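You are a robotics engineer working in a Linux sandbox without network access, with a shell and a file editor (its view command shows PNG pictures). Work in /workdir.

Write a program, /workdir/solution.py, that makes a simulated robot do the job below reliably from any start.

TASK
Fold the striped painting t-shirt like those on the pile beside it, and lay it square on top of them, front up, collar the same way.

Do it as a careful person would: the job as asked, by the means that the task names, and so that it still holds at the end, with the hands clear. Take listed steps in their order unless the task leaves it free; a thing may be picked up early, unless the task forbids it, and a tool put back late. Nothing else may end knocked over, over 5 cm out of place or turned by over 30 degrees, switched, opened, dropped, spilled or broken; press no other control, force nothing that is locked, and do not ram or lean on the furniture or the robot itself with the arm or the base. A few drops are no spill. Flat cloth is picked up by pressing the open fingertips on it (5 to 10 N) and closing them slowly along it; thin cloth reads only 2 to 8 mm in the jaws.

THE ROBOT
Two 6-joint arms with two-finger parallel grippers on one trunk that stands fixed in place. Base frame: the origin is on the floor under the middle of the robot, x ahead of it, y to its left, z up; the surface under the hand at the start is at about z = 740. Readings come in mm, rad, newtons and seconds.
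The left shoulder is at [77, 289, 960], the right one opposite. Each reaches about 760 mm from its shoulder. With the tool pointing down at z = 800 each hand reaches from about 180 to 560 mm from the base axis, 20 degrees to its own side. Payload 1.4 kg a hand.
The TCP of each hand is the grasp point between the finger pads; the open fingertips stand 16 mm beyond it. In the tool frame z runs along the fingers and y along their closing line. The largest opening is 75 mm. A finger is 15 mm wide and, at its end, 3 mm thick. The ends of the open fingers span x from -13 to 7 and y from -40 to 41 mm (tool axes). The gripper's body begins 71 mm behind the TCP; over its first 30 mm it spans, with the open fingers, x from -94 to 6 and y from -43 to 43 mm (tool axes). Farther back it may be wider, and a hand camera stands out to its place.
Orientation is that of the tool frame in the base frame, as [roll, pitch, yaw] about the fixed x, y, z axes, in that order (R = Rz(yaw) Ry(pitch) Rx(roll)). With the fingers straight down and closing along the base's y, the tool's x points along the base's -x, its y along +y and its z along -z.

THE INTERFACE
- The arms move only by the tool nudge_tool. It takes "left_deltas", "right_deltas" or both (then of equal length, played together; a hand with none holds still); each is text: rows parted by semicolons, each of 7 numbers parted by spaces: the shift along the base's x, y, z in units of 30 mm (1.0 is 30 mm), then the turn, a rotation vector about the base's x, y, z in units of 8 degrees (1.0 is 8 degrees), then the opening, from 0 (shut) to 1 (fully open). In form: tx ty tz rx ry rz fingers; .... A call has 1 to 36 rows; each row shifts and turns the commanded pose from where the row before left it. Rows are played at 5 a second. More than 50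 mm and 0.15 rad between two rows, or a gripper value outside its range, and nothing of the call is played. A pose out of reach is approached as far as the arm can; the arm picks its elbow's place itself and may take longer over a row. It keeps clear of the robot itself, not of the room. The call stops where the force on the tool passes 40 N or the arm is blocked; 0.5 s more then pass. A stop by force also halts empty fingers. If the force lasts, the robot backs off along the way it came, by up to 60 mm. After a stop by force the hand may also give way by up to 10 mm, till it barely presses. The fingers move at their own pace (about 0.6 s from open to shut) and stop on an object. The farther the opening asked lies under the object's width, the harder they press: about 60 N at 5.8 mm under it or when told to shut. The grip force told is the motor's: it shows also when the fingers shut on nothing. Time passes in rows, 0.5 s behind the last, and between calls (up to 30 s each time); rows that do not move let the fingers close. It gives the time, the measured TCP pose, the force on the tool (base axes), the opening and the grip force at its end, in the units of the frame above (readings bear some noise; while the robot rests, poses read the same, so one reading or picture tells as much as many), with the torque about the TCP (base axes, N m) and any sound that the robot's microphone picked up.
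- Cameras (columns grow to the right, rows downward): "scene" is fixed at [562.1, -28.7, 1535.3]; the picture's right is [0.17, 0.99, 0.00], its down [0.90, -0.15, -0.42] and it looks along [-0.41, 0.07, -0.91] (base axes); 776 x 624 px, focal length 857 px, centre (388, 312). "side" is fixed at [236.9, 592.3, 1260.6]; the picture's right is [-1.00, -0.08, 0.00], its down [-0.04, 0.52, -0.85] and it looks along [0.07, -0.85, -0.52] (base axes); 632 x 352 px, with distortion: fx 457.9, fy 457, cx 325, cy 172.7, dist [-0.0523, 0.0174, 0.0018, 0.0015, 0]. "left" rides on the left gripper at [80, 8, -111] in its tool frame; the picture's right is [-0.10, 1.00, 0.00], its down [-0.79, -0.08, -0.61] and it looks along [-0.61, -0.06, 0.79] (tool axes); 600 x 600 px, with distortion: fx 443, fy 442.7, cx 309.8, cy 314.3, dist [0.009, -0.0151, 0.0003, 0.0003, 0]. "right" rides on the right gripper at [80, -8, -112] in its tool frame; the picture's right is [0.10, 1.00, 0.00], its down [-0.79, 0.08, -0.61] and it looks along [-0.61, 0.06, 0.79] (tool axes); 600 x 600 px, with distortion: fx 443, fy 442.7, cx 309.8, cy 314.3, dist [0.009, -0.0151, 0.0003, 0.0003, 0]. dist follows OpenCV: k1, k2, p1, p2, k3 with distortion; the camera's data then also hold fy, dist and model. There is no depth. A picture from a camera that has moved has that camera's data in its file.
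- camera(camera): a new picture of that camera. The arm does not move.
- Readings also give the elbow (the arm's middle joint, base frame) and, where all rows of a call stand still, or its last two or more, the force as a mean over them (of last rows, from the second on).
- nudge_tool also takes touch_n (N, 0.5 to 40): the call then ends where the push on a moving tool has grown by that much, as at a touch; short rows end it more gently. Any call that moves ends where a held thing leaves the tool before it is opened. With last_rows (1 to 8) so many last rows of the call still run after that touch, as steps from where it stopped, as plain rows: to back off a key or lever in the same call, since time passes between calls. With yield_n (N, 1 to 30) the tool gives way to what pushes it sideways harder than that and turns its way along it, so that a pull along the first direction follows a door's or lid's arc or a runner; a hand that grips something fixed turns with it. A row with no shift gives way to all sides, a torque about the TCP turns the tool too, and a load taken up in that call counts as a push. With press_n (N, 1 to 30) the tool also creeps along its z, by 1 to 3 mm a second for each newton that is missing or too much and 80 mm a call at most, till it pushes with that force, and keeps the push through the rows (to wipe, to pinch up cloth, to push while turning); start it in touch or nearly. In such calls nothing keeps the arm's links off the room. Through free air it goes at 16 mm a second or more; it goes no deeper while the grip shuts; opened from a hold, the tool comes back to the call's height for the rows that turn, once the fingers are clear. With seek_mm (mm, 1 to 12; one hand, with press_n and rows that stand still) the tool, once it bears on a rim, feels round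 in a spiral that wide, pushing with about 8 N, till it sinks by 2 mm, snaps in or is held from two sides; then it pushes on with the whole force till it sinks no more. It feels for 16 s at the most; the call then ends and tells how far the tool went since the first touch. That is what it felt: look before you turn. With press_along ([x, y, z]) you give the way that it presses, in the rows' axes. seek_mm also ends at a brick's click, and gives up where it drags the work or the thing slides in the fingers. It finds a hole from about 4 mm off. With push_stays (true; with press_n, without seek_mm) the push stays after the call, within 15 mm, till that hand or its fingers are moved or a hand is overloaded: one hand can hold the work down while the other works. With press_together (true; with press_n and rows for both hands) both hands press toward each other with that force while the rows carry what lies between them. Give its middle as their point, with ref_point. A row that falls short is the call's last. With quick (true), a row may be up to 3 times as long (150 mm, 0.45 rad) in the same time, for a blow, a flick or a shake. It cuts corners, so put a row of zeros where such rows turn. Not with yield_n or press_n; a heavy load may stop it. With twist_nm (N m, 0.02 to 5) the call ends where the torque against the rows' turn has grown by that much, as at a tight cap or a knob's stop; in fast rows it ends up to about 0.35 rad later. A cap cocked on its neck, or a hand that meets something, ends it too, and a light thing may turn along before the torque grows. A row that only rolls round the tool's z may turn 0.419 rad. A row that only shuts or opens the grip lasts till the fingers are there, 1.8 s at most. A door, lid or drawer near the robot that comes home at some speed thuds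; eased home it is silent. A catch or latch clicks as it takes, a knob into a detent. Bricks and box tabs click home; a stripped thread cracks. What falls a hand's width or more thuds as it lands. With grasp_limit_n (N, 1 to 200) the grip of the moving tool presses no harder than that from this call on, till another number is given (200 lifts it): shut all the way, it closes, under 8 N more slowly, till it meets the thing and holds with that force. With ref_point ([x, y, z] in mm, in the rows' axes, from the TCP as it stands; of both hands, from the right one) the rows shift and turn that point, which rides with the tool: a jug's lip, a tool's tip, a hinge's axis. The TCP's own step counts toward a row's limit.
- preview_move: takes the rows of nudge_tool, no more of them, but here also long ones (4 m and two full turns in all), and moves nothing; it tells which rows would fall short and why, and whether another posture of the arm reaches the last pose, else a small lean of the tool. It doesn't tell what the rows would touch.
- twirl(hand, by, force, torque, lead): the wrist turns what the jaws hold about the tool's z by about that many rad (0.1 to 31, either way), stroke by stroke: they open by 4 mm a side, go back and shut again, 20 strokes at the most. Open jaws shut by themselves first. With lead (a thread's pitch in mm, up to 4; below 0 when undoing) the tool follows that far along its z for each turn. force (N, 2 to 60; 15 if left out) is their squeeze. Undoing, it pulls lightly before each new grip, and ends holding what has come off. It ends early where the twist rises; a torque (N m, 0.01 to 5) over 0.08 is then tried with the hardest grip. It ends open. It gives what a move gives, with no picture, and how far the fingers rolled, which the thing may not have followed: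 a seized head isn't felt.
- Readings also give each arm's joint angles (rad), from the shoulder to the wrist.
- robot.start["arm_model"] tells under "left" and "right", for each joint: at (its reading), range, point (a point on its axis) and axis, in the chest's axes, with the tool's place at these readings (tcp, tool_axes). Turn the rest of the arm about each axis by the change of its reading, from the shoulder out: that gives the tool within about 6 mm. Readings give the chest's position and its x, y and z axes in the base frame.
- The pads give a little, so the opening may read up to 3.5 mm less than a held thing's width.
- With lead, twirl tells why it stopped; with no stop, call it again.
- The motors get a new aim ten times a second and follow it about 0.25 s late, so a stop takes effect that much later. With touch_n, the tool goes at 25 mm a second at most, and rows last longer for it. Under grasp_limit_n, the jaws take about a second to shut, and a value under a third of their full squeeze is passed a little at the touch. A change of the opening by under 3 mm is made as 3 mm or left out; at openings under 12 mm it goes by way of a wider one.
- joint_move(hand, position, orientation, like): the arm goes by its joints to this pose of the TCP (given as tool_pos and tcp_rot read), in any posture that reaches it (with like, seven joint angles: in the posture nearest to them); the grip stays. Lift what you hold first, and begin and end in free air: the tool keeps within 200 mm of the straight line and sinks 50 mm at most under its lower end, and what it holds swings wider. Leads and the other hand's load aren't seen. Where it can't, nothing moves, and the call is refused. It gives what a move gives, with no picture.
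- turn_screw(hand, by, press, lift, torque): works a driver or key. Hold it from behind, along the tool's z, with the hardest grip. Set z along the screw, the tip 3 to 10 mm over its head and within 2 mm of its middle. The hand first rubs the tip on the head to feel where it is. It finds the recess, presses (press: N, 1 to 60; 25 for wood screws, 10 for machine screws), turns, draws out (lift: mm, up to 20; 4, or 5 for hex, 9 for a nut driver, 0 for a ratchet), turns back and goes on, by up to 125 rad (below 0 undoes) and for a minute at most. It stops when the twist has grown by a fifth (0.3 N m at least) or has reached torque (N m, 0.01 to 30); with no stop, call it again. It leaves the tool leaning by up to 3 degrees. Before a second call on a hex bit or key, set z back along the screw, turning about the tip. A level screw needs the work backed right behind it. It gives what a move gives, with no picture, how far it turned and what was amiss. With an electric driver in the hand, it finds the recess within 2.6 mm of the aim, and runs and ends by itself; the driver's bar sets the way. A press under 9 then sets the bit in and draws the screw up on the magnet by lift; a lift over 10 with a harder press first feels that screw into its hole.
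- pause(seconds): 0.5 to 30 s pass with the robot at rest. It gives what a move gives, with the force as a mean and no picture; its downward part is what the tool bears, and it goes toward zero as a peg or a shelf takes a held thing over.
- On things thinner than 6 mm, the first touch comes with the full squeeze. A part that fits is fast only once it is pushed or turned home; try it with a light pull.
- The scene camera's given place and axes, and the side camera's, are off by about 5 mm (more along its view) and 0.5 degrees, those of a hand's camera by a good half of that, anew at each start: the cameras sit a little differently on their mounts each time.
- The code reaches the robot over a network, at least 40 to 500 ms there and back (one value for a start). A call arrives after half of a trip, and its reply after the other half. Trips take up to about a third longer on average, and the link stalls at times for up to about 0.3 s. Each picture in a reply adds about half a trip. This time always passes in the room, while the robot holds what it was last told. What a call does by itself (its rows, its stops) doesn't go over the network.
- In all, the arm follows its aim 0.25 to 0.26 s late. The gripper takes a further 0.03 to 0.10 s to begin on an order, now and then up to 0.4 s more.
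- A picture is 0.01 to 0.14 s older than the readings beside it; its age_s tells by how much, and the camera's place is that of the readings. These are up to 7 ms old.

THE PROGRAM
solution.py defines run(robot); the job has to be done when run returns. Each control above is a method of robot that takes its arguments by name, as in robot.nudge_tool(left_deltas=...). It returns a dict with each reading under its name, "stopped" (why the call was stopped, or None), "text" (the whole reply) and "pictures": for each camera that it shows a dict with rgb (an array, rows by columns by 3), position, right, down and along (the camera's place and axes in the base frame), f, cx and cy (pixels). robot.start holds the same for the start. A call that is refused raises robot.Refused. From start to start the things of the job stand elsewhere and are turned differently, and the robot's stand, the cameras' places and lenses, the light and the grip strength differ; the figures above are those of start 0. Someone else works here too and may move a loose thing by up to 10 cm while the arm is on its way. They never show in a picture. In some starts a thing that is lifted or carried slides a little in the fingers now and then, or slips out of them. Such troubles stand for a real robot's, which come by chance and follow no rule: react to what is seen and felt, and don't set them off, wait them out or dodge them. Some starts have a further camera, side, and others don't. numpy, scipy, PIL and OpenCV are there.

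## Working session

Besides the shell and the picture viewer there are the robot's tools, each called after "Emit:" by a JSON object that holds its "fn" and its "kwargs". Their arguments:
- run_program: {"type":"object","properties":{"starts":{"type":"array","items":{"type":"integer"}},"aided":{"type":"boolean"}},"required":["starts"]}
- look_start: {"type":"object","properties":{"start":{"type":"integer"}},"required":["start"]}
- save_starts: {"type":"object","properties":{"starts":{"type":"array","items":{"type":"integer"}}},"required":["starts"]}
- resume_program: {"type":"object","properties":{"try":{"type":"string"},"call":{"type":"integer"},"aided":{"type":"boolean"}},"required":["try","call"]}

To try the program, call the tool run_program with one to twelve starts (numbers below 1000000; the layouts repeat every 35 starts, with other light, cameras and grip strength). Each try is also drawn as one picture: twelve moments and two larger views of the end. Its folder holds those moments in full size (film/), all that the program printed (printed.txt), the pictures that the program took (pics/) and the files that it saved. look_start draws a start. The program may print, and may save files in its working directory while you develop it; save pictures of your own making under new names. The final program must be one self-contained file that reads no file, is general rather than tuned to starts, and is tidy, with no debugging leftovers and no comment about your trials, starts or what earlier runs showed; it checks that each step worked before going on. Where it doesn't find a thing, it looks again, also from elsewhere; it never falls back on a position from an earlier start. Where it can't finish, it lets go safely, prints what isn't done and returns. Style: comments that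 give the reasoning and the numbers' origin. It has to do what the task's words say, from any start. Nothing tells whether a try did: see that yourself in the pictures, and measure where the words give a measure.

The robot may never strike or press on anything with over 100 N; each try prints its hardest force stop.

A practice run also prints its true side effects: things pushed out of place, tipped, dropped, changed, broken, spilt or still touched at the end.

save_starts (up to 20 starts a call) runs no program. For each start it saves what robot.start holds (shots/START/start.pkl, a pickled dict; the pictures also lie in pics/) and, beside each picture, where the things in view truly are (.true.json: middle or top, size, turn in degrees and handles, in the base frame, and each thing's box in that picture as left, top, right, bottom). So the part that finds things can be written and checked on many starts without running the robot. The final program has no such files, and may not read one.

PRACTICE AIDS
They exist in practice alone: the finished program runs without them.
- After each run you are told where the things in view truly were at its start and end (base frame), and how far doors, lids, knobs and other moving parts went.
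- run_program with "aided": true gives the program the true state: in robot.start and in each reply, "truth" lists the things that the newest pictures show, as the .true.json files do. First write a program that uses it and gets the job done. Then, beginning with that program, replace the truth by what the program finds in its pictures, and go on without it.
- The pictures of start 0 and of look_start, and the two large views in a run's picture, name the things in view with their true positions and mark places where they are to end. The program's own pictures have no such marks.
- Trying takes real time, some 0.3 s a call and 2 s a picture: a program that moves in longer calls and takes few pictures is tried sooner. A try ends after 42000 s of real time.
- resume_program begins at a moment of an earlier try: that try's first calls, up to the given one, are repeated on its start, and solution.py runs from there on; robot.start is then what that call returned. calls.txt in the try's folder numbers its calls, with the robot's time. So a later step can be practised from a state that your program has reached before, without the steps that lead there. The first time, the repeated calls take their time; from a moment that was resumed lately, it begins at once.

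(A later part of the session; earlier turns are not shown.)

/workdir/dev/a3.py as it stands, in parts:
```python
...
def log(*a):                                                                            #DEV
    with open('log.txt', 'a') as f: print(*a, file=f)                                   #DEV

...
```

```bash
cd /workdir && cat dev/f2.py
```

```text
DRY = globals().get('DRY', False)
def V(*a): return np.array(a, float)
def snap(arms, hands=(LEFT, RIGHT)):
    tcps, axes = arms.measured()
    return [View(k, arms.robot.camera(camera=HANDS[k])["pictures"][HANDS[k]], tcps, axes, arms.widths()[k]) for k in hands]
def pics(arms, *cs):
    for c in cs:
        try: arms.robot.camera(camera=c)
        except arms.robot.Refused: pass
NTOP = [0]
def savetop(arms, views, z, name, region=None, dots=()):
    W = np.array([v.from_above(cv2.erode(np.float32(v.marks != 0), disc(3)) + .002, arms.errors, z) for v in views])
    W = W / np.array([1 + (np.linalg.norm(GRID - v.camera(arms.errors)[0][:2], axis=2) / 200) ** 6 for v in views])
    im = (np.array([v.from_above(v.rgb, arms.errors, z) for v in views]) * W[..., None]).sum(0) / (W.sum(0)[..., None] + 1e-12)
    im = cv2.resize(np.uint8(np.clip(im, 0, 255)), None, fx=2, fy=2, interpolation=cv2.INTER_CUBIC)
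    if region is not None: cv2.drawContours(im, [2 * c for c in cv2.findContours(region, 0, 1)[0]], -1, (0, 255, 0), 1)
    NTOP[0] += 1; cv2.imwrite('top%d_%s.png' % (NTOP[0], name), im[::-1, ::-1, ::-1])
    pickle.dump((arms.errors, [(v.hand, v.tcp, v.axes) for v in views]), open('top%d.pkl' % NTOP[0], 'wb'))
def look(arms, y=30, x=410, gaps=(OPEN,)):
    views = []
    for gap in gaps:
        arms.move(aim([[x, y + 205, 1000], [x, y - 205, 1000]], [-90, 90], 0, 0, gap, 0), tag='look'); views += snap(arms)
    return views
def cloth(arms, seed, z, name, fake, y=40):
    views = look(arms, y, 440, (0, OPEN)); pics(arms, 'scene', 'side')
    region = filled(V(*fake)) if DRY else cloth_region(table_map(views, arms.errors, z), V(*seed))
    savetop(arms, views, z + 4, name, region); s = Shape(region)
    log('    SHAPE', name, 'angle %.1f' % s.angle, 'ends', s.ends, 'corners', s.corners(0).ravel(), s.corners(1).ravel(), 'widths', np.array([np.ptp(s.sides(a)) for a in np.linspace(*s.ends + [25, -50], 5)]))
    return s
def pile_views(arms, ys):
    views = []
    for y in ys:
        arms.move(aim([370, y, 1050], 90, -20, 0, OPEN, hand=RIGHT), tag='see pile'); views += snap(arms, [RIGHT])
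    return views
def see_pile(arms, ys, name, limit):
    views = pile_views(arms, ys)
    if DRY: return V(PILE0[0], PILE0[1] if name == 'pile' else ys[0] + 30, 0, 229, 189)
    marks = table_map(views, arms.errors, PILE_RIM); marks[GRID[..., 1] > limit] = 0
    pile = fit_pile(views, arms.errors, marks); region = filled(placed(FOLDED * pile[3:], pile))
    log('    PILE', pile, 100 * V(*agreement(marks, region))); savetop(arms, views, PILE_RIM + 10, name, region)
    return pile
def pinch(arms, spots, yaw, pitch, gap, force, shift=0, z=TABLE, via=(), hover=None, least=1):
    shift = shift + np.zeros((2, 2))
    states = np.array([aim(at(p, h), yaw, pitch, 0, gap, f)[0] for p, h, f in ((spots, z + 36, 0), (spots, z, force), (spots + shift, z, force))])
    angles = arms.ease(states, tied=False)[1, :, ANGLES]; log('    pinch', spots.ravel(), angles.ravel())
    lean = np.sin(np.radians(angles[:, 1])); z = z + 1 + np.maximum(7 * lean, -16 * lean)
    lead = (5 - 14 * np.maximum(lean, 0))[:, None] * unit(spots - BASES[:, :2])
    arms.move(*via, aim(at(spots + lead, z + 36), *angles.T, gap), tag='hover')
    views = snap(arms)
    if hover: spots = hover(views)
    todo = np.array([0, 1])
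    for more in (0, 3, 5):
        p, h, s = (spots + lead)[todo], z[todo], shift[todo]; H = dict(hand=todo)
        again = [aim(at(p, h), gap=gap, press=3, rows=3, **H), aim(at(p, h + 16), gap=gap + 2 * more, press=0, rows=2, **H)] if more else []
        arms.move(*again, aim(at(p, h + 16), *angles[todo].T, **H), aim(at(p, h), press=force + more, rows=3, **H), aim(), aim(at(p + s, h), gap=0, rows=6, **H), aim(), tag='pinch')
        pics(arms, 'left', 'right'); todo = np.flatnonzero(arms.widths() < least)
        if not len(todo): break
        log('    RETRY', todo)
    if arms.widths().min() < 1: raise Trouble('pinch missed')
    return spots + shift
def edge_pinch(arms, edges, inward, gap, out, force, yaw, pitch, **kw):
    return pinch(arms, edges + inward * (gap / 2 - out), yaw, pitch, gap, force, shift=inward * 0.4 * gap, **kw)
def release(arms, sweep=0, gap=30, up=70):
    tips = arms.state[:, XYZ] + at(sweep + np.zeros((2, 2)), 0); pics(arms, 'scene', 'left', 'right')
    arms.move(aim(gap=gap), aim(tips, step=14), aim(tips + up * UP), tag='release')
def pair(middle, z, angle, span):
    return at(middle + np.outer([.5, -.5], span * heading(angle)), z)
def calibrate(arms):
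    views = look(arms)
    pose = TRUE if DRY else search(table_map(views, arms.errors, TABLE + 2), SHIRT, range(-180, 180, 6))
    arms.move(aim([[390, 10, 900], [520, -130, 880]], [-45, 45], [25, 15], 0), tag='cal'); views += snap(arms)
    arms.move(aim([[400, 190, 950], [400, -130, 950]], [-20, 20], 0, 0), aim([[540, 210, 880], [350, 60, 900]], [-45, 30], [15, 20], 0), tag='cal'); views += snap(arms)
    if not DRY:
        pose, arms.errors = fit_shirt(views, pose, arms.errors)
        log('    shirt', pose, [np.round(100 * V(*agreement(table_map([v], arms.errors, TABLE + 2), filled(placed(SHIRT, pose))))) for v in views], np.degrees(arms.errors[:, :6]))
    return views, pose
def R1(arms, views, pose, gap, force, y, dx, line=99):
    a1 = next(a for a in range(385, 200, -5) if np.linalg.norm(placed((a, line), pose) - BASES[LEFT, :2]) < 608)
    grips = [(a1, line), (30, line)]; span = a1 - 30 + 2; yaw0 = pose[2] + V(-10, 25); y -= (385 - a1) / 2; x0 = 262 + dx; xe = 556 + dx - (gap - 36) / 2; log('    far grip', a1, 'dx', dx)
    def refit(new):
        if DRY: return spots
        p, arms.errors = fit_shirt(views + new, pose, arms.errors)
        log('    shirt', p, [np.round(100 * V(*agreement(table_map([v], arms.errors, TABLE + 2), filled(placed(SHIRT, p))))) for v in views + new], np.degrees(arms.errors[:, :6]))
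        savetop(arms, views + new, TABLE + 2, 'flat', filled(placed(SHIRT, p)))
        return placed(grips, p)
    spots = placed(grips, pose)
    spots = pinch(arms, spots, yaw0, [0, 0], gap, force, hover=refit, via=[aim(at(spots + [[0, 50], [30, -70]], 850), yaw0, 0, 0, gap)], least=2.4)
    m = spots.mean(0); a0 = pose[2]; yaw0 = arms.state[:, 3]; L = line + 166 - (gap / 2 - 4)
    def P(m, z, a=90, **kw):
        f = (a - a0) / (90 - a0); return aim(pair(V(*m), z, a, span), yaw0 * (1 - f) + V(60, 90) * f, 0 if z > 800 or f > .5 else None, 0, press=0, **{'step': 38, **kw})
    T = [P(m, 785, a0, rows=2), P(m - [0, 50], 850, a0 + 20), P((m + [380, 20]) / 2, 910, (a0 + 80) / 2), P([380, 40], 970, 60), P([250 + dx, y], 1085), P([225 + dx, y], 1092), aim(), P([x0, y], TABLE + L + 12)]
    T += [P([x0 + d, y], TABLE + h) for d, h in lay(L, xe - x0 - L - 5, .5)] + [P([xe, y], 762)]
    arms.move(*T, tag='R1'); release(arms, gap=26)
def lay(L, drag, mu=.7):
    out = []
    for f in (.06, .15, .26, .38, .5, .66):
        a = mu * f * L; s = L - f * L; out.append((f * L + a * np.arcsinh(s / a) + drag * min(1, f / .5), np.hypot(s, a) - a))
    return out
def S3(arms, gap, out, sweep, y, dx, W=184):
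    s = cloth(arms, (480, 40), 746, 'R1', np.array([(577, -207), (577, 213), (430, 235), (230, 110), (290, 38), (325, 53), (325, -207)]) + [dx, y], y)
    (near, end), (far, _) = s.corners(0); score = s.points @ [-1, .25]; cuff = s.points[score > score.max() - 3].mean(0)
    e = np.array([cuff, (near, end + 13)]); n = s.across; yaw = s.angle + V(-90, 90)
    fold = V(s.sides(cuff[1])[1], far) - e[:, 0] - W + [3, -3]; e = e @ s.axes; log('    edges', e.ravel(), 'fold', fold)
    E = edge_pinch(arms, e, n, gap, out, 7, yaw, 0, via=[aim(at(e + 30 * n, 860), yaw, 0, 0, gap)])
    way = 2 * fold - 2 * (gap - out)
    arms.move(*[aim(at(E + np.outer(t * way, n), TABLE + V(18, 14) + h * .36 * way), press=0, step=25) for t, h in ((.03, .35), (.25, .85), (.5, 1), (.78, .65), (1, 0))], tag='S3')
    release(arms, n * sweep)
def S4(arms, B, gap, out, sweep, zrel, y, dx, lift):
    s = cloth(arms, (490, 40), 748, 'S3', np.array([(577, -207), (577, 213), (490, 240), (393, 213), (393, -207)]) + [dx, y], y)
    d = -s.along if B else s.along; c = s.corners(B); c[:, 1] = c[:, 1].mean(); e = (c[::-1] if B else c) @ s.axes
    yaw = s.angle + (V(-42, 48) if B else V(-45, 42)); yaw1 = s.angle + (V(-40, -10) if B else V(10, 40)); inward = heading(yaw + 90).T; inward *= np.sign(inward @ d)[:, None]
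    pitch = [8, 24] if B else [24, 8]; side = np.array([[0, 0], [-30, -110]] if B else [[-30, 110], [0, 0]])
    E = edge_pinch(arms, e, inward, gap, out, 8, yaw, pitch, z=TABLE + 1, via=[aim(at(e + side, 860), yaw, pitch, 0, gap)], least=1.5)
    E += np.outer(E.mean(0) @ d - E @ d, d); length = np.ptp(s.ends)
    held = (gap - out) * abs(inward @ d).mean() + abs(s.ends[B] - c[0, 1]); free = length - held; q = np.arange(50, free - 5); a = .5 * (free - q); i = np.argmin(abs(np.hypot(q, a) - a - lift))
    reach = free - q[i] + a[i] * np.arcsinh(q[i] / a[i]) + 22 - 8; way = reach - held + (28 if B else -28); log('    S4 length %.0f held %.0f reach %.0f' % (length, held, reach), 'other end at', E.mean(0) + d * reach, 'land', E.mean(0) + d * way)
    Q = lambda t, z, f, **kw: aim(at(E + d * t, z), yaw * (1 - f) + yaw1 * f, [12, 32] if B else [32, 12], 0, press=0, **{'step': 30, **kw})
    arms.move(Q(2, 785, 0, rows=2), Q(-4, 900, 0), Q(-8, TABLE + lift, 0), tag='slide'); pics(arms, 'scene', 'side', 'left', 'right')
    arms.move(Q(way - 135, 905, .5), Q(way - 60, 830, 1), Q(way, zrel, 1), tag='S4'); release(arms, d * sweep)
    return E.mean(0) + d * (reach - 100)
def push(arms, pile, y1, lean=0):
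    s = np.sign(y1 - pile[1]); x = pile[0] + 5; y0 = pile[1] - s * (pile[4] / 2 + 34); e = y1 - s * (pile[4] / 2 + 7); R = dict(hand=RIGHT)
    arms.move(aim([x, y0, 900], -90 * s, 0, 0, OPEN, **R), aim([x, y0, 800], pitch=-lean, **R), aim([x, y0, 750], rows=3, **R),
              aim([x, e, 750], step=22, **R), aim([x, e - s * 20, 752], **R), aim([x, e - s * 25, 860], **R), tag='push')
def result(arms, pile, name):
    views = pile_views(arms, [pile[1] + 70, pile[1] - 30, pile[1] - 110])
    if DRY: return
    region = cloth_region(table_map(views, arms.errors, PILE_TOP + 8), pile[:2]); P = (GRID[region > 0] - pile[:2]) @ np.array([heading(pile[2]), heading(pile[2] + 90)]).T
    log('    RESULT', name, P.min(0) + pile[3:] / 2, P.max(0) - pile[3:] / 2); savetop(arms, views, PILE_TOP + 20, name, filled(placed(FOLDED * pile[3:], pile)))
def carry(arms, B, mid, home, gap, out, force, sweep, yaws, yawe):
    n = V(1, 0); d = V(0, -1 if B else 1); end = 1 - B
    s = cloth(arms, mid, 754, 'S4', [mid + n * 92 - d * 110, mid + n * 92 + d * 90, mid + d * 115, mid - n * 92 + d * 90, mid - n * 92 - d * 110], y=mid[1])
    n, d = s.across, s.along * d[1]; py = min(-185, s.ends[0] + (s.points.mean(0) @ s.axes)[1] - s.points[:, 1].mean() - 120); arms.move(aim([330, 300, 1000], -30, hand=LEFT), tag='aside')
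    push(arms, home, py); pile = see_pile(arms, [py - 30], 'pile2', py + 105); yaw = s.angle + V(*yaws)
    c = s.corners(end); c[:, 1] = c[:, 1].mean(); e = c[::-1] @ s.axes; pitch = [10, 28]
    via = [aim([[420, 200, 950], [330, -150, 950]], yaw, pitch, 0), aim(at(e + [[0, 0], [-30, -110]], 860), yaw, pitch, 0, gap)]
    diag = np.array([-d - n, -d + n]) * .707; line = heading(yaw + 90).T; line *= np.sign(line @ -d)[:, None]; plow = (line * diag).sum(1) > .5
    spots = np.where(plow[:, None], e + line * (gap / 2 - out) + np.array([-n, n]) * 14 * (abs(line @ n) < .4)[:, None], e + diag * (gap / 2 - out / 2))
    E = pinch(arms, spots, yaw, pitch, gap, force, shift=line * .4 * gap * plow[:, None], z=TABLE + 2, via=via, least=2.4)
    m = E.mean(0); span = np.linalg.norm(E[0] - E[1]); a0 = angle_of(E[0] - E[1]); a1 = pile[2] + 90; L, back = abs(m @ s.along - s.ends)[::1 if end else -1]
    aside = m @ n - s.sides(s.ends.mean()).mean()
    log('    corners', e.ravel(), 'span,L,back,aside', V(span, L, back, aside), 'plow', plow); yaw = arms.state[:, 3]; pit = arms.state[:, 4]; w = heading(pile[2])
    def Q(m, z, f=1, **kw): return aim(pair(V(*m), z, a0 + (a1 - a0) * f, span), yaw * (1 - f) + V(*yawe) * f, pit * (1 - f), 0, press=0, **{'step': 30, **kw})
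    goal = pile[:2] + w * ((L - back) / 2) + aside * heading(a1); first = goal - w * (L - 8); hang = PILE_TOP + L + 35
    arms.move(Q(m, 785, 0, rows=2), Q(m - d * 45, 880, 0), Q(m - d * 100, 960, .15), Q((m + first) / 2 + [20, 0], hang, .55), Q(first + w * 30, hang), Q(first, hang - 10), tag='hang'); pics(arms, 'scene', 'side')
    arms.move(Q(first, PILE_TOP + L), *[Q(first + w * t, PILE_TOP + h + 10, step=26) for t, h in lay(L, -12, .6)[1:5]], Q(goal, PILE_TOP + 24, step=26), tag='laypile')
    release(arms, w * sweep, gap=34)
    arms.move(aim([300, 100, 950], -30, 0, 0, hand=LEFT), aim([300, 300, 1000], -30, 0, 0, hand=LEFT), tag='aside'); result(arms, pile, 'done'); pics(arms, 'scene', 'side')
    arms.move(aim([pile[0], py - 150, 850], 90, 25, 0, hand=RIGHT), tag='sideview'); pics(arms, 'right')
    arms.move(aim([pile[0], py - 100, 930], 90, 0, 0, hand=RIGHT), tag='up')
    push(arms, pile, home[1], 15); result(arms, home, 'back'); pics(arms, 'scene', 'side')
ST = [1, 2, 7, 8, 13, 22, 18, 19, 10, 9, 25, 14]
def run(robot):
    arms = Arms(robot); k = ST.index(SID) if SID in ST else SID % 12; B = k % 2; j = k // 2
    try:
        views, pose = calibrate(arms)
        arms.move(aim([400, 250, 1000], -45, 0, 0, hand=LEFT), tag='aside'); home = see_pile(arms, [-300, -470], 'pile', -190)
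        dx = max(0, min(placed(SHIRT, pose)[:, 0].min(), home[0] - home[3] / 2) - 258)
        v1 = [(44, 8), (50, 8), (44, 10)][j % 3]; v3 = [(44, 10, 0), (36, 10, 25)][j % 2]; y = max(5 if B else 32, home[1] + home[4] / 2 + 252)
        v4 = [(50, 10, 0, 772), (50, 10, 25, 772), (44, 10, 0, 782)][j % 3]
        v5 = ([(60, 8, 10, 0, (-45, 45), (35, 90)), (50, 8, 10, 25, (-45, 45), (20, 70))] if B else
              [(60, 8, 10, 35, (-45, 45), (50, 45)), (50, 8, 10, 30, (-40, 30), (50, 55))])[j % 2]
        log('VARIANT', 'B' if B else 'A', v1, v3, v4, v5)
        R1(arms, views, pose, *v1, y, dx); S3(arms, *v3, y, dx); mid = S4(arms, B, *v4, y, dx, 240 if B else 252); carry(arms, B, mid, home, *v5)
    except Trouble as e: log('FAILED', e); pics(arms, 'scene', 'side', 'left', 'right')
```

```bash
cd /workdir && cat dev/picat.py && ls runs | tail -15 && ls runs/013_start22 && ls runs/013_start22/pics | head -100 && cat runs/013_start22/calls.txt | head -120
```

```text
"""picat.py RUNDIR : list of pictures by the tag of the move before them"""
import sys,re,glob,os
def pics(d):
    calls=[l.split() for l in open(d+'/calls.txt')]; moves=[(float(m.group(2)),m.group(1)) for m in re.finditer(r'^\[(.*?)\] rows \d+ t=([\d.]+)',open(d+'/log.txt').read(),re.M)]
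    files=sorted(f for f in glob.glob(d+'/pics/*.png') if not os.path.basename(f).startswith('000')); out=[]; k=-1; tag=''; seen={}
    names={int(os.path.basename(f)[:3]):f for f in files}
    for c in calls:
        if c[3]=='nudge_tool':
            k+=1; t=moves[k][1] if k<len(moves) else '?'
            if t!=tag: seen[t]=seen.get(t,0)+1
            tag=t
        if int(c[0]) in names: out.append((tag+str(seen.get(tag,0)),names[int(c[0])]))
    return out
if __name__=='__main__':
    if len(sys.argv)==2: print(' '.join('%s:%s'%(t,os.path.basename(f)[:-4]) for t,f in pics(sys.argv[1])))
    else:
        for d in sys.argv[2:]:
            P=pics(d)
            for w in sys.argv[1].split(','):
                tag,cam=w.split(':'); m=[f for t,f in P if t==tag.replace('_',' ') and cam in os.path.basename(f)]
                print(m[-1] if m else '/workdir/dev/blank.png')
012_start5
012_start7
012_start8
013_start1
013_start10
013_start13
013_start14
013_start18
013_start19
013_start2
013_start22
013_start25
013_start7
013_start8
013_start9
calls.txt
film
film.png
log.txt
pics
printed.txt
solution.py
top1.pkl
top1_pile.png
top2.pkl
top2_flat.png
top3.pkl
top3_R1.png
top4.pkl
top4_S3.png
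top5.pkl
top5_S4.png
top6.pkl
top6_pile2.png
000_left.json
000_left.png
000_right.json
000_right.png
000_scene.json
000_scene.png
000_side.json
000_side.png
002_left.json
002_left.png
003_right.json
003_right.png
006_left.json
006_left.png
007_right.json
007_right.png
009_left.json
009_left.png
010_right.json
010_right.png
014_right.json
014_right.png
016_right.json
016_right.png
020_left.json
020_left.png
021_right.json
021_right.png
026_left.json
026_left.png
027_right.json
027_right.png
032_scene.json
032_scene.png
033_left.json
033_left.png
034_right.json
034_right.png
038_left.json
038_left.png
039_right.json
039_right.png
041_left.json
041_left.png
042_right.json
042_right.png
043_scene.json
043_scene.png
044_side.json
044_side.png
046_left.json
046_left.png
047_right.json
047_right.png
050_left.json
050_left.png
051_right.json
051_right.png
053_scene.json
053_scene.png
054_left.json
054_left.png
055_right.json
055_right.png
058_left.json
058_left.png
059_right.json
059_right.png
062_left.json
062_left.png
063_right.json
063_right.png
064_scene.json
064_scene.png
065_side.json
065_side.png
068_left.json
068_left.png
069_right.json
069_right.png
073_left.json
073_left.png
074_right.json
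074_right.png
077_scene.json
077_scene.png
078_side.json
078_side.png
079_left.json
079_left.png
080_right.json
080_right.png
083_scene.json
083_scene.png
084_left.json
084_left.png
085_right.json
085_right.png
090_left.json
090_left.png
1 3.2 s nudge_tool
2 3.4 s camera
3 3.8 s camera
4 6.5 s nudge_tool
5 6.7 s camera
6 7.0 s camera
7 9.9 s nudge_tool
8 10.1 s camera
9 10.5 s camera
10 13.2 s nudge_tool
11 16.1 s nudge_tool
12 16.3 s camera
13 18.0 s nudge_tool
14 18.2 s camera
15 18.9 s preview_move
16 23.4 s nudge_tool
17 23.6 s camera
18 23.9 s camera
19 25.7 s preview_move
20 34.6 s nudge_tool
21 34.8 s camera
22 35.1 s camera
23 35.8 s preview_move
24 43.7 s nudge_tool
25 45.2 s nudge_tool
26 45.4 s camera
27 45.7 s camera
28 46.1 s camera
29 47.8 s nudge_tool
30 53.2 s nudge_tool
31 53.5 s camera
32 53.8 s camera
33 55.2 s nudge_tool
34 55.4 s camera
35 55.7 s camera
36 56.1 s camera
37 56.4 s camera
38 59.1 s nudge_tool
39 59.4 s camera
40 59.7 s camera
41 63.0 s nudge_tool
42 63.3 s camera
43 63.6 s camera
44 67.8 s nudge_tool
45 68.0 s camera
46 68.4 s camera
47 68.7 s camera
48 70.3 s nudge_tool
49 72.2 s nudge_tool
50 72.4 s camera
51 72.7 s camera
52 74.0 s nudge_tool
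53 74.3 s camera
54 74.7 s camera
55 75.0 s camera
56 75.3 s camera
57 76.0 s preview_move
58 78.9 s nudge_tool
59 79.2 s camera
60 79.5 s camera
61 79.9 s preview_move
62 83.1 s nudge_tool
63 83.3 s camera
64 83.6 s camera
65 84.0 s preview_move
66 87.1 s nudge_tool
67 87.3 s camera
68 87.6 s camera
69 87.9 s camera
70 88.2 s camera
71 88.6 s preview_move
72 91.8 s nudge_tool
73 92.0 s camera
74 92.3 s camera
75 92.6 s camera
76 93.0 s preview_move
77 94.8 s nudge_tool
78 99.0 s nudge_tool
79 99.2 s camera
80 99.6 s camera
81 101.0 s nudge_tool
82 101.2 s camera
83 101.5 s camera
84 101.9 s camera
85 102.2 s camera
86 104.9 s nudge_tool
87 113.2 s nudge_tool
88 115.6 s nudge_tool
89 121.3 s nudge_tool
90 121.5 s camera
91 122.1 s preview_move
92 127.0 s nudge_tool
93 127.2 s camera
94 127.6 s camera
95 131.3 s nudge_tool
96 131.5 s camera
97 131.9 s camera
98 134.6 s nudge_tool
99 134.8 s camera
100 135.1 s camera
101 135.6 s camera
102 136.0 s camera
```

```bash
cd /workdir && cat runs/013_start22/log.txt | cut -c1-260
```

```text
.. look slack/stand/table/gap [  8. 172. 279. 129.] rows [11, 0, 0, 0] of 12 end [ 410.  235. 1000.  -90.    3.    3.  410. -175. 1000.   90.    1.   -5.]
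[look] rows 12 t=3.2 real 7  
     off [-1.1 -0.1 -3.9  1.6  2.  -2.4] F [-2.9, 0.6, -5.1] [6.2, 5.0, 2.3] w [75. 75.]
.. cal slack/stand/table/gap [ 11. 170. 217.  86.] rows [0, 6, 6, 6] of 7 end [ 390.   10.  900.  -45.   25.    0.  520. -130.  880.   45.   15.    0.]
[cal] rows 7 t=6.5 real 6  
     off [ 0.3 -1.8  0.5 -0.8  0.8  0.2] F [-4.3, 5.9, -0.9] [-6.0, -2.1, -1.5] w [75. 75.]
.. cal slack/stand/table/gap [  9. 146. 217.  83.] rows [4, 9, 9, 9] of 10 end [540. 210. 880. -45.  15.   0. 350.  60. 900.  30.  20.   0.]
[cal] rows 10 t=9.9 real 7  
     off [-3.6  1.2  3.9  0.4  0.5  2.3] F [-12.8, 2.3, -3.7] [-2.7, -3.4, 0.4] w [75. 75.]
    shirt [185.1  58.8  -4.6] [array([ 55., 100.]), array([ 46., 100.]), array([35., 77.]), array([ 22., 100.]), array([18., 96.]), array([ 21., 100.])] [[-0.2 -0.1  0.1 -3.7  2.8  0.6]
 [ 1.1  0.4  1.1  4.9 -1.9  0.8]]
.. aside slack/stand/table/gap [  8. 138. 233.  66.] rows [4, 0, 0, 4] of 5 end [ 400.  250. 1000.  -45.    5.    5.  350.   60.  900.   30.   20.    0.]
[aside] rows 5 t=13.2 real 8  
     off [ 4.5  1.2 -3.9  1.7 -1.8 -7.6] F [-3.5, -0.2, -2.1] [3.8, 2.5, 1.5] w [75. 75.]
.. see pile slack/stand/table/gap [  8. 164. 251.  86.] rows [7, 0, 0, 0] of 10 end [ 400.  250. 1000.  -45.    5.    5.  370. -300. 1050.   91.  -19.   -7.]
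[see pile] rows 10 t=16.1 real 9  
     off [ 2.8  1.2 -3.  -1.1  3.1 -2.6] F [1.4, 0.1, 0.5] [-2.0, -0.4, -1.8] w [75. 75.]
.. see pile slack/stand/table/gap [  8. 266. 336. 387.] rows [0, 3, 3, 0] of 4 end [ 400.  250. 1000.  -45.    5.    5.  370. -470. 1050.   90.  -20.    0.]
[see pile] rows 4 t=18.0 real 4  
     off [ 2.7  1.3 -3.  -0.8  2.2 -1.1] F [2.2, 0.6, 1.8] [-5.1, 2.4, -4.9] w [75. 75.]
    PILE [ 330.1 -421.7    0.9  226.9  184.5] [99.9 99.8]
VARIANT B (44, 10) (44, 10, 0) (44, 10, 0, 782) (60, 8, 10, 0, (-45, 45), (35, 90))
    far grip 385 dx 0
    pinch [576.8 126.8 222.9 155.1] [-14.7  20.2  -0.   -7.7 -26.3   0.5]
.. hover slack/stand/table/gap [ 5. 45. 76. 12.] rows [13, 18, 18, 14] of 19 end [577. 127. 779. -15.  26.   0. 225. 160. 784.  -9. -26.   1.]
[hover] rows 19 t=23.4 real 14  
     off [-1.9  2.5 -6.6 -0.7 -1.4 -3.9] F [8.8, -1.5, -1.3] [-5.6, -7.2, 0.9] w [43.7 43.1]
    shirt [188.4  66.4  -5.7] [array([ 55., 100.]), array([ 46., 100.]), array([ 35., 100.]), array([ 22., 100.]), array([ 18., 100.]), array([ 21., 100.]), array([ 13., 100.]), array([ 14., 100.])] [[ 0.4 -1.5  0.2 -3.   3.9  2.4]
 [ 0.9  0.5  1.1  4.9 -1.9  1.6]]
.. pinch slack/stand/table/gap [ 8. 12. 45. 15.] rows [0, 3, 5, 0] of 12 end [581. 127. 743. -15.  20.  -0. 230. 167. 748. -11. -24.   0.]
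[pinch] rows 12 t=34.6 real 599  
     off [-0.2  1.6  1.6 -1.5 -4.4 -5.2] F [-5.3, 0.3, 15.2] [-1.9, -4.4, 9.2] w [3.1 4.7]
.. R1 slack/stand/table/gap [ 7. 40. 64. 22.] rows [6, 0, 0, 2] of 38 end [ 552.  184.  762.   61.    1.   -4.  552. -174.  762.   90.    0.   -0.]
[R1] rows 36 t=43.7 real 393  
[R1] rows 4 t=45.2 real 72  
     off [-0.1 -9.6  5.3 -0.  10.2 -1. ] F [-10.9, -0.8, 0.8] [-11.2, -2.3, 0.8] w [3.4 2.8]
.. release slack/stand/table/gap [  8. 333.  97. 183.] rows [3, 1, 1, 0] of 4 end [ 552.  184.  832.   61.    1.   -7.  552. -174.  832.   90.    0.   -0.]
[release] rows 4 t=47.8 real 61  
     off [-1.4 -1.2 -3.8 -2.2  3.2 -8.6] F [-8.3, 0.7, -2.3] [-8.6, -3.2, -1.0] w [26.4 25.7]
.. look slack/stand/table/gap [  7. 287. 175. 197.] rows [15, 8, 0, 0] of 19 end [ 440.  210. 1000.  -88.    7.    7.  440. -200. 1000.   90.    0.    0.]
[look] rows 23 t=53.2 real 30  
     off [ 2.3  2.4 -3.1  1.2 -0.4 -5.4] F [6.9, -1.9, 3.5] [0.7, 0.7, -0.1] w [0. 0.]
.. look slack/stand/table/gap [  8. 297. 334. 237.] rows [1, 1, 1, 1] of 2 end [ 440.  210. 1000.  -91.    4.    8.  440. -200. 1000.   90.    0.    0.]
[look] rows 2 t=55.2 real 4  
     off [ 0.3  2.7 -1.6  1.8 -1.9 -3.5] F [-4.6, 1.5, -2.6] [-7.7, -2.8, -4.7] w [75. 75.]
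    SHAPE R1 angle -1.1 ends [-187.6  254.4] corners [ 322.3 -187.5  574.8 -179.2] [286.5 194.  574.5 236.9] widths [252.5 252.4 254.3 332.4 270. ]
    edges [ 237.   137.4  318.9 -180.8] fold [158.1  65.5]
    pinch [ 249.   137.2  330.9 -181. ] [-91.1   0.    0.   88.9   0.    0. ]
.. hover slack/stand/table/gap [ 18.  44. 114. 115.] rows [0, 7, 7, 7] of 8 end [ 253.  134.  777.  -91.    0.    0.  335. -179.  777.   89.    0.    0.]
[hover] rows 8 t=59.1 real 9  
     off [ 0.5  1.1  3.2  1.5 -0.2 -0.7] F [1.4, -0.8, 2.0] [2.3, 0.9, 3.4] w [44.  44.3]
.. pinch slack/stand/table/gap [ 52.  39.  78. 116.] rows [3, 3, 3, 0] of 12 end [ 270.  134.  741.  -91.    0.    0.  353. -179.  741.   89.    0.    0.]
[pinch] rows 12 t=63.0 real 101  
     off [-8.5  5.9 -3.1 -5.6 -2.8  0.3] F [-2.7, -0.3, 7.6] [-2.9, 0.8, 11.5] w [1.6 3.1]
.. S3 slack/stand/table/gap [ 17.  61.  88. 120.] rows [15, 0, 0, 2] of 16 end [ 515.  132.  758.  -91.    0.    0.  411. -183.  754.   89.    0.    0.]
[S3] rows 16 t=67.8 real 145  
     off [-3.4  0.6  0.7 -2.  -0.3 -0.9] F [-12.3, 5.1, 0.7] [-2.4, 0.4, 1.2] w [1.6 3.1]
.. release slack/stand/table/gap [  8. 203.  91. 145.] rows [3, 2, 0, 0] of 4 end [ 515.  132.  828.  -92.    1.    1.  411. -183.  824.   89.    0.    0.]
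[release] rows 4 t=70.3 real 61  
     off [-0.2  2.4 -4.  -1.7  0.3 -6. ] F [-6.1, 1.8, -2.1] [-1.3, -1.0, -2.3] w [29.8 30.1]
.. look slack/stand/table/gap [  8. 219. 196. 160.] rows [4, 0, 0, 0] of 5 end [ 440.  210. 1000.  -91.    2.    9.  440. -200. 1000.   90.    0.    0.]
[look] rows 5 t=72.2 real 17  
     off [ 1.5 -1.8 -2.4 -2.  -2.  -2.4] F [-0.9, 0.7, -2.2] [-7.1, -3.2, -4.6] w [0. 0.]
.. look slack/stand/table/gap [  8. 297. 333. 234.] rows [1, 0, 0, 1] of 2 end [ 440.  210. 1000.  -91.    2.    8.  440. -200. 1000.   90.    0.    0.]
[look] rows 2 t=74.0 real 4  
     off [-1.2  0.7 -2.7 -0.8 -1.4 -3.2] F [-2.3, 0.6, -1.9] [1.6, 0.6, 1.2] w [74.4 75. ]
    SHAPE S3 angle -0.6 ends [-193.8  250.5] corners [ 391.3 -193.7  571.6 -188.1] [386.1 234.3 572.1 231.9] widths [180.2 180.2 184.2 184.2 182. ]
    pinch [566.4 218.2 397.4 220.9] [-42.4  15.7   0.   47.9  30.1   0. ]
.. hover slack/stand/table/gap [  8. 108.  90.  29.] rows [7, 9, 10, 9] of 11 end [568. 218. 780. -43.  19.   3. 396. 219. 782.  48.  30.   0.]
[hover] rows 11 t=78.9 real 10  
     off [ 2.  -0.2  3.4  1.  -3.9 -6.4] F [2.1, -0.4, 1.6] [-7.1, -13.4, 0.2] w [43.4 44.3]
.. pinch slack/stand/table/gap [ 12. 102.  54.  21.] rows [0, 3, 3, 0] of 12 end [556. 205. 744. -42.  16.   0. 409. 207. 746.  48.  30.   0.]
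[pinch] rows 12 t=83.1 real 91  
     off [-2.6  4.7  0.4  0.7  4.3 -2.2] F [3.2, 0.2, 12.2] [0.6, 2.1, 11.0] w [2.2 3.4]
    S4 length 444 held 41 reach 257 other end at [479.7 -50.3] land [479.8 -36.9]
.. slide slack/stand/table/gap [  8. 120.  71.  17.] rows [8, 0, 0, 7] of 9 end [555. 214. 980. -41.  25.   9. 410. 216. 980.  48.  44.   4.]
[slide] rows 11 t=87.1 real 119  
     off [ -2.4  -1.  -11.2   4.   -3.8 -11.1] F [3.5, 0.3, 0.4] [-6.0, -13.3, -6.2] w [2.2 3.4]
.. S4 slack/stand/table/gap [ 7. 78. 85. 14.] rows [2, 11, 11, 2] of 12 end [552. -38. 782. -41.  28.   4. 408. -36. 782. -10.  33.   1.]
[S4] rows 12 t=91.8 real 115  
     off [-1.   2.5  0.6  1.3  2.7 -3.4] F [-12.0, 7.2, 0.8] [3.1, 5.2, -2.7] w [2.2 3.4]
.. release slack/stand/table/gap [ 8. 78. 84. 16.] rows [3, 1, 1, 3] of 4 end [552. -38. 852. -42.  32.   5. 408. -36. 852.  -9.  34.   2.]
[release] rows 4 t=94.8 real 107  
     off [ 1.3  2.6 -5.7 -1.1 -2.2 -6.8] F [12.8, -8.0, 0.6] [-1.0, -0.7, -0.9] w [30.1 30.4]
.. look slack/stand/table/gap [  8. 110. 168.  36.] rows [13, 0, 0, 0] of 14 end [ 440.  255. 1000.  -91.    3.    8.  440. -155. 1000.   90.    0.   -1.]
[look] rows 14 t=99.0 real 27  
     off [ 0.4  0.1 -2.2  0.7  2.3 -4.8] F [1.8, -1.1, 0.7] [-2.4, -1.5, -2.2] w [0. 0.]
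.. look slack/stand/table/gap [  8. 298. 333. 230.] rows [1, 1, 1, 1] of 2 end [ 440.  255. 1000.  -91.    0.    8.  440. -155. 1000.   90.    0.   -1.]
[look] rows 2 t=101.0 real 6  
     off [-0.9  3.2 -1.5  1.8  1.3 -4.2] F [-8.5, 2.1, -6.0] [-8.0, -3.1, -6.4] w [75. 75.]
    SHAPE S4 angle -5.8 ends [-52.  191.9] corners [382.1 -16.2 578.7 -30. ] [375.6 182.2 578.6 189.3] widths [171.5 197.2 199.6 204.2 201.2]
.. aside slack/stand/table/gap [  8. 214. 333. 231.] rows [7, 7, 7, 0] of 8 end [ 330.  300. 1000.  -30.    1.    8.  440. -155. 1000.   90.    0.   -1.]
[aside] rows 8 t=104.9 real 9  
     off [ 1.9  0.8 -3.   2.   1.6 -4. ] F [3.9, -0.9, 3.2] [0.0, 0.1, 0.5] w [75. 75.]
.. push slack/stand/table/gap [  8. 118.  87. 297.] rows [0, 26, 28, 0] of 44 end [ 330.  300. 1000.  -31.    1.    8.  335. -345.  860.  -90.    0.    0.]
[push] rows 36 t=113.2 real 34  
[push] rows 8 t=115.6 real 16  
     off [ 0.5  1.  -2.9 -1.6  2.7 -4.7] F [1.2, 0.1, 1.4] [4.5, -2.8, -0.8] w [75. 75.]
.. see pile slack/stand/table/gap [  8. 150. 204. 331.] rows [17, 0, 0, 22] of 23 end [ 330.  300. 1000.  -31.    1.    8.  370. -250. 1050.   92.  -17.   -9.]
[see pile] rows 24 t=121.3 real 19  
     off [-0.   1.2 -2.7 -0.7 -2.6 -3.1] F [-0.5, -0.4, -0.4] [3.6, 1.9, 1.5] w [75. 75.]
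    PILE [ 327.5 -231.9 -180.3  227.   188.9] [85.4 98.7]
    pinch [557.  -60.9 398.  -44.9] [-49.7  33.4   0.1  39.2  28.    0. ]
.. hover slack/stand/table/gap [ 7. 90. 58. 35.] rows [16, 17, 20, 20] of 21 end [555. -59. 783. -51.  43.   6. 397. -46. 782.  39.  28.   0.]
[hover] rows 21 t=127.0 real 26  
     off [-0.5  0.2 -5.2  0.2 -3.8 -0.7] F [8.1, -4.9, -1.4] [-4.4, -4.0, 0.9] w [60.1 60.1]
.. pinch slack/stand/table/gap [11. 84. 47. 38.] rows [4, 4, 4, 0] of 13 end [555. -59. 747. -50.  33.   0. 397. -46. 746.  39.  28.   0.]
[pinch] rows 13 t=131.3 real 154  
     off [24.7 -0.3  3.6 -8.4 -8.3 -6.6] F [-0.7, 2.4, 13.6] [-4.3, -3.4, 15.1] w [7.4 0. ]
    RETRY [1]
.. pinch slack/stand/table/gap [11. 78. 47. 42.] rows [0, 8, 0, 4] of 17 end [555. -59. 747. -50.  33.   0. 397. -46. 746.  39.  28.   0.]
[pinch] rows 17 t=134.6 real 133 stopped in row 9 (right hand): the force on the tool passed its limit at 40 N (the readings are from after the stop); the commanded pose is now the measured one ['stopped in row 9 (right hand): the force on the tool passed its 
     tips [586.6 -62.9 757.  387.1 -55.1 742.7] w [ 7.1 65.7]
FAILED a move was stopped: stopped in row 9 (right hand): the force on the tool passed its limit at 40 N (the readings are from after the stop); the commanded pose is now the measured one
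```

```bash
cd /workdir && cat > dev/picat.py <<'EOF'
"""picat.py RUNDIR : list of pictures by the tag of the move before them;  picat.py tag1:cam,tag2:cam RUN..."""
import sys,re,glob,os
def pics(d):
    calls=[l.split() for l in open(d+'/calls.txt')]; moves=[(float(m.group(2)),m.group(1)) for m in re.finditer(r'^\[(.*?)\] rows \d+ t=([\d.]+)',open(d+'/log.txt').read(),re.M)]
    files=sorted(f for f in glob.glob(d+'/pics/*.png') if not os.path.basename(f).startswith('000')); out=[]; k=-1; tag=''; seen={}; j=0
    for c in calls:
        if c[3]=='nudge_tool':
            k+=1; t=moves[k][1] if k<len(moves) else '?'
            if t!=tag: seen[t]=seen.get(t,0)+1
            tag=t
        if c[3]=='camera' and j<len(files): out.append((tag+str(seen.get(tag,0)),files[j])); j+=1
    assert j==len(files),(j,len(files))
    return out
if __name__=='__main__':
    if len(sys.argv)==2: print(' '.join('%s:%s'%(t,os.path.basename(f)[:-4]) for t,f in pics(sys.argv[1])))
    else:
        for d in sys.argv[2:]:
            P=pics(d)
            for w in sys.argv[1].split(','):
                tag,cam=w.split(':'); m=[f for t,f in P if t==tag.replace('_',' ') and cam in os.path.basename(f)]
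                print(m[-1] if m else '/workdir/dev/blank.png')
EOF
python3 dev/picat.py runs/013_start22; python3 dev/picat.py runs/013_start13; cat dev/mont.py
```

```text
look1:002_left look1:003_right cal1:006_left cal1:007_right cal1:009_left cal1:010_right see pile1:014_right see pile1:016_right hover1:020_left hover1:021_right pinch1:026_left pinch1:027_right R11:032_scene R11:033_left R11:034_right look2:038_left look2:039_right look2:041_left look2:042_right look2:043_scene look2:044_side hover2:046_left hover2:047_right pinch2:050_left pinch2:051_right S31:053_scene S31:054_left S31:055_right look3:058_left look3:059_right look3:062_left look3:063_right look3:064_scene look3:065_side hover3:068_left hover3:069_right pinch3:073_left pinch3:074_right slide1:077_scene slide1:078_side slide1:079_left slide1:080_right S41:083_scene S41:084_left S41:085_right look4:090_left look4:091_right look4:093_left look4:094_right look4:095_scene look4:096_side see pile2:103_right hover4:106_left hover4:107_right pinch4:110_left pinch4:111_right pinch4:113_scene pinch4:114_side pinch4:115_left pinch4:116_right
look1:002_left look1:003_right cal1:006_left cal1:007_right cal1:009_left cal1:010_right see pile1:015_right see pile1:017_right hover1:020_left hover1:021_right pinch1:025_left pinch1:026_right R11:031_scene R11:032_left R11:033_right look2:037_left look2:038_right look2:040_left look2:041_right look2:042_scene look2:043_side hover2:045_left hover2:046_right pinch2:049_left pinch2:050_right S31:053_scene S31:054_left S31:055_right look3:059_left look3:060_right look3:062_left look3:063_right look3:064_scene look3:065_side hover3:067_left hover3:068_right pinch3:071_left pinch3:072_right slide1:076_scene slide1:077_side slide1:078_left slide1:079_right S41:083_scene S41:084_left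 S41:085_right look4:091_left look4:092_right look4:094_left look4:095_right look4:096_scene look4:097_side see pile2:104_right hover4:107_left hover4:108_right pinch4:112_left pinch4:113_right hang1:117_scene hang1:118_side laypile1:121_scene laypile1:122_left laypile1:123_right see pile3:128_right see pile3:130_right see pile3:132_right see pile3:133_scene see pile3:134_side sideview1:136_right see pile4:141_right see pile4:143_right see pile4:145_right see pile4:146_scene see pile4:147_side
import cv2, numpy as np, sys
def mont(files,out,cols=4,w=480):
    ims=[]
    for f in files:
        im=cv2.imread(f) if isinstance(f,str) else f
        h=int(im.shape[0]*w/im.shape[1]); im=cv2.resize(im,(w,h),interpolation=cv2.INTER_AREA)
        if isinstance(f,str): cv2.putText(im,f[-28:],(3,12),0,0.4,(0,255,255),1)
        ims.append(im)
    H=max(i.shape[0] for i in ims)
    rows=(len(ims)+cols-1)//cols
    M=np.zeros((rows*H,cols*w,3),np.uint8)
    for k,i in enumerate(ims): M[k//cols*H:k//cols*H+i.shape[0],k%cols*w:(k%cols+1)*w]=i
    cv2.imwrite(out,M)
if __name__=='__main__':
    mont(sys.argv[4:],sys.argv[1],int(sys.argv[2]),int(sys.argv[3]))
```

```bash
cd /workdir && python3 dev/mont.py dev/m1.png 4 480 $(python3 dev/picat.py look3:scene,slide1:scene,S41:scene,look4:scene,look3:side,slide1:side,look4:side,look4:left,S41:left,S41:right,pinch4:left,pinch4:right runs/013_start22)
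```

```text
(no output)
```

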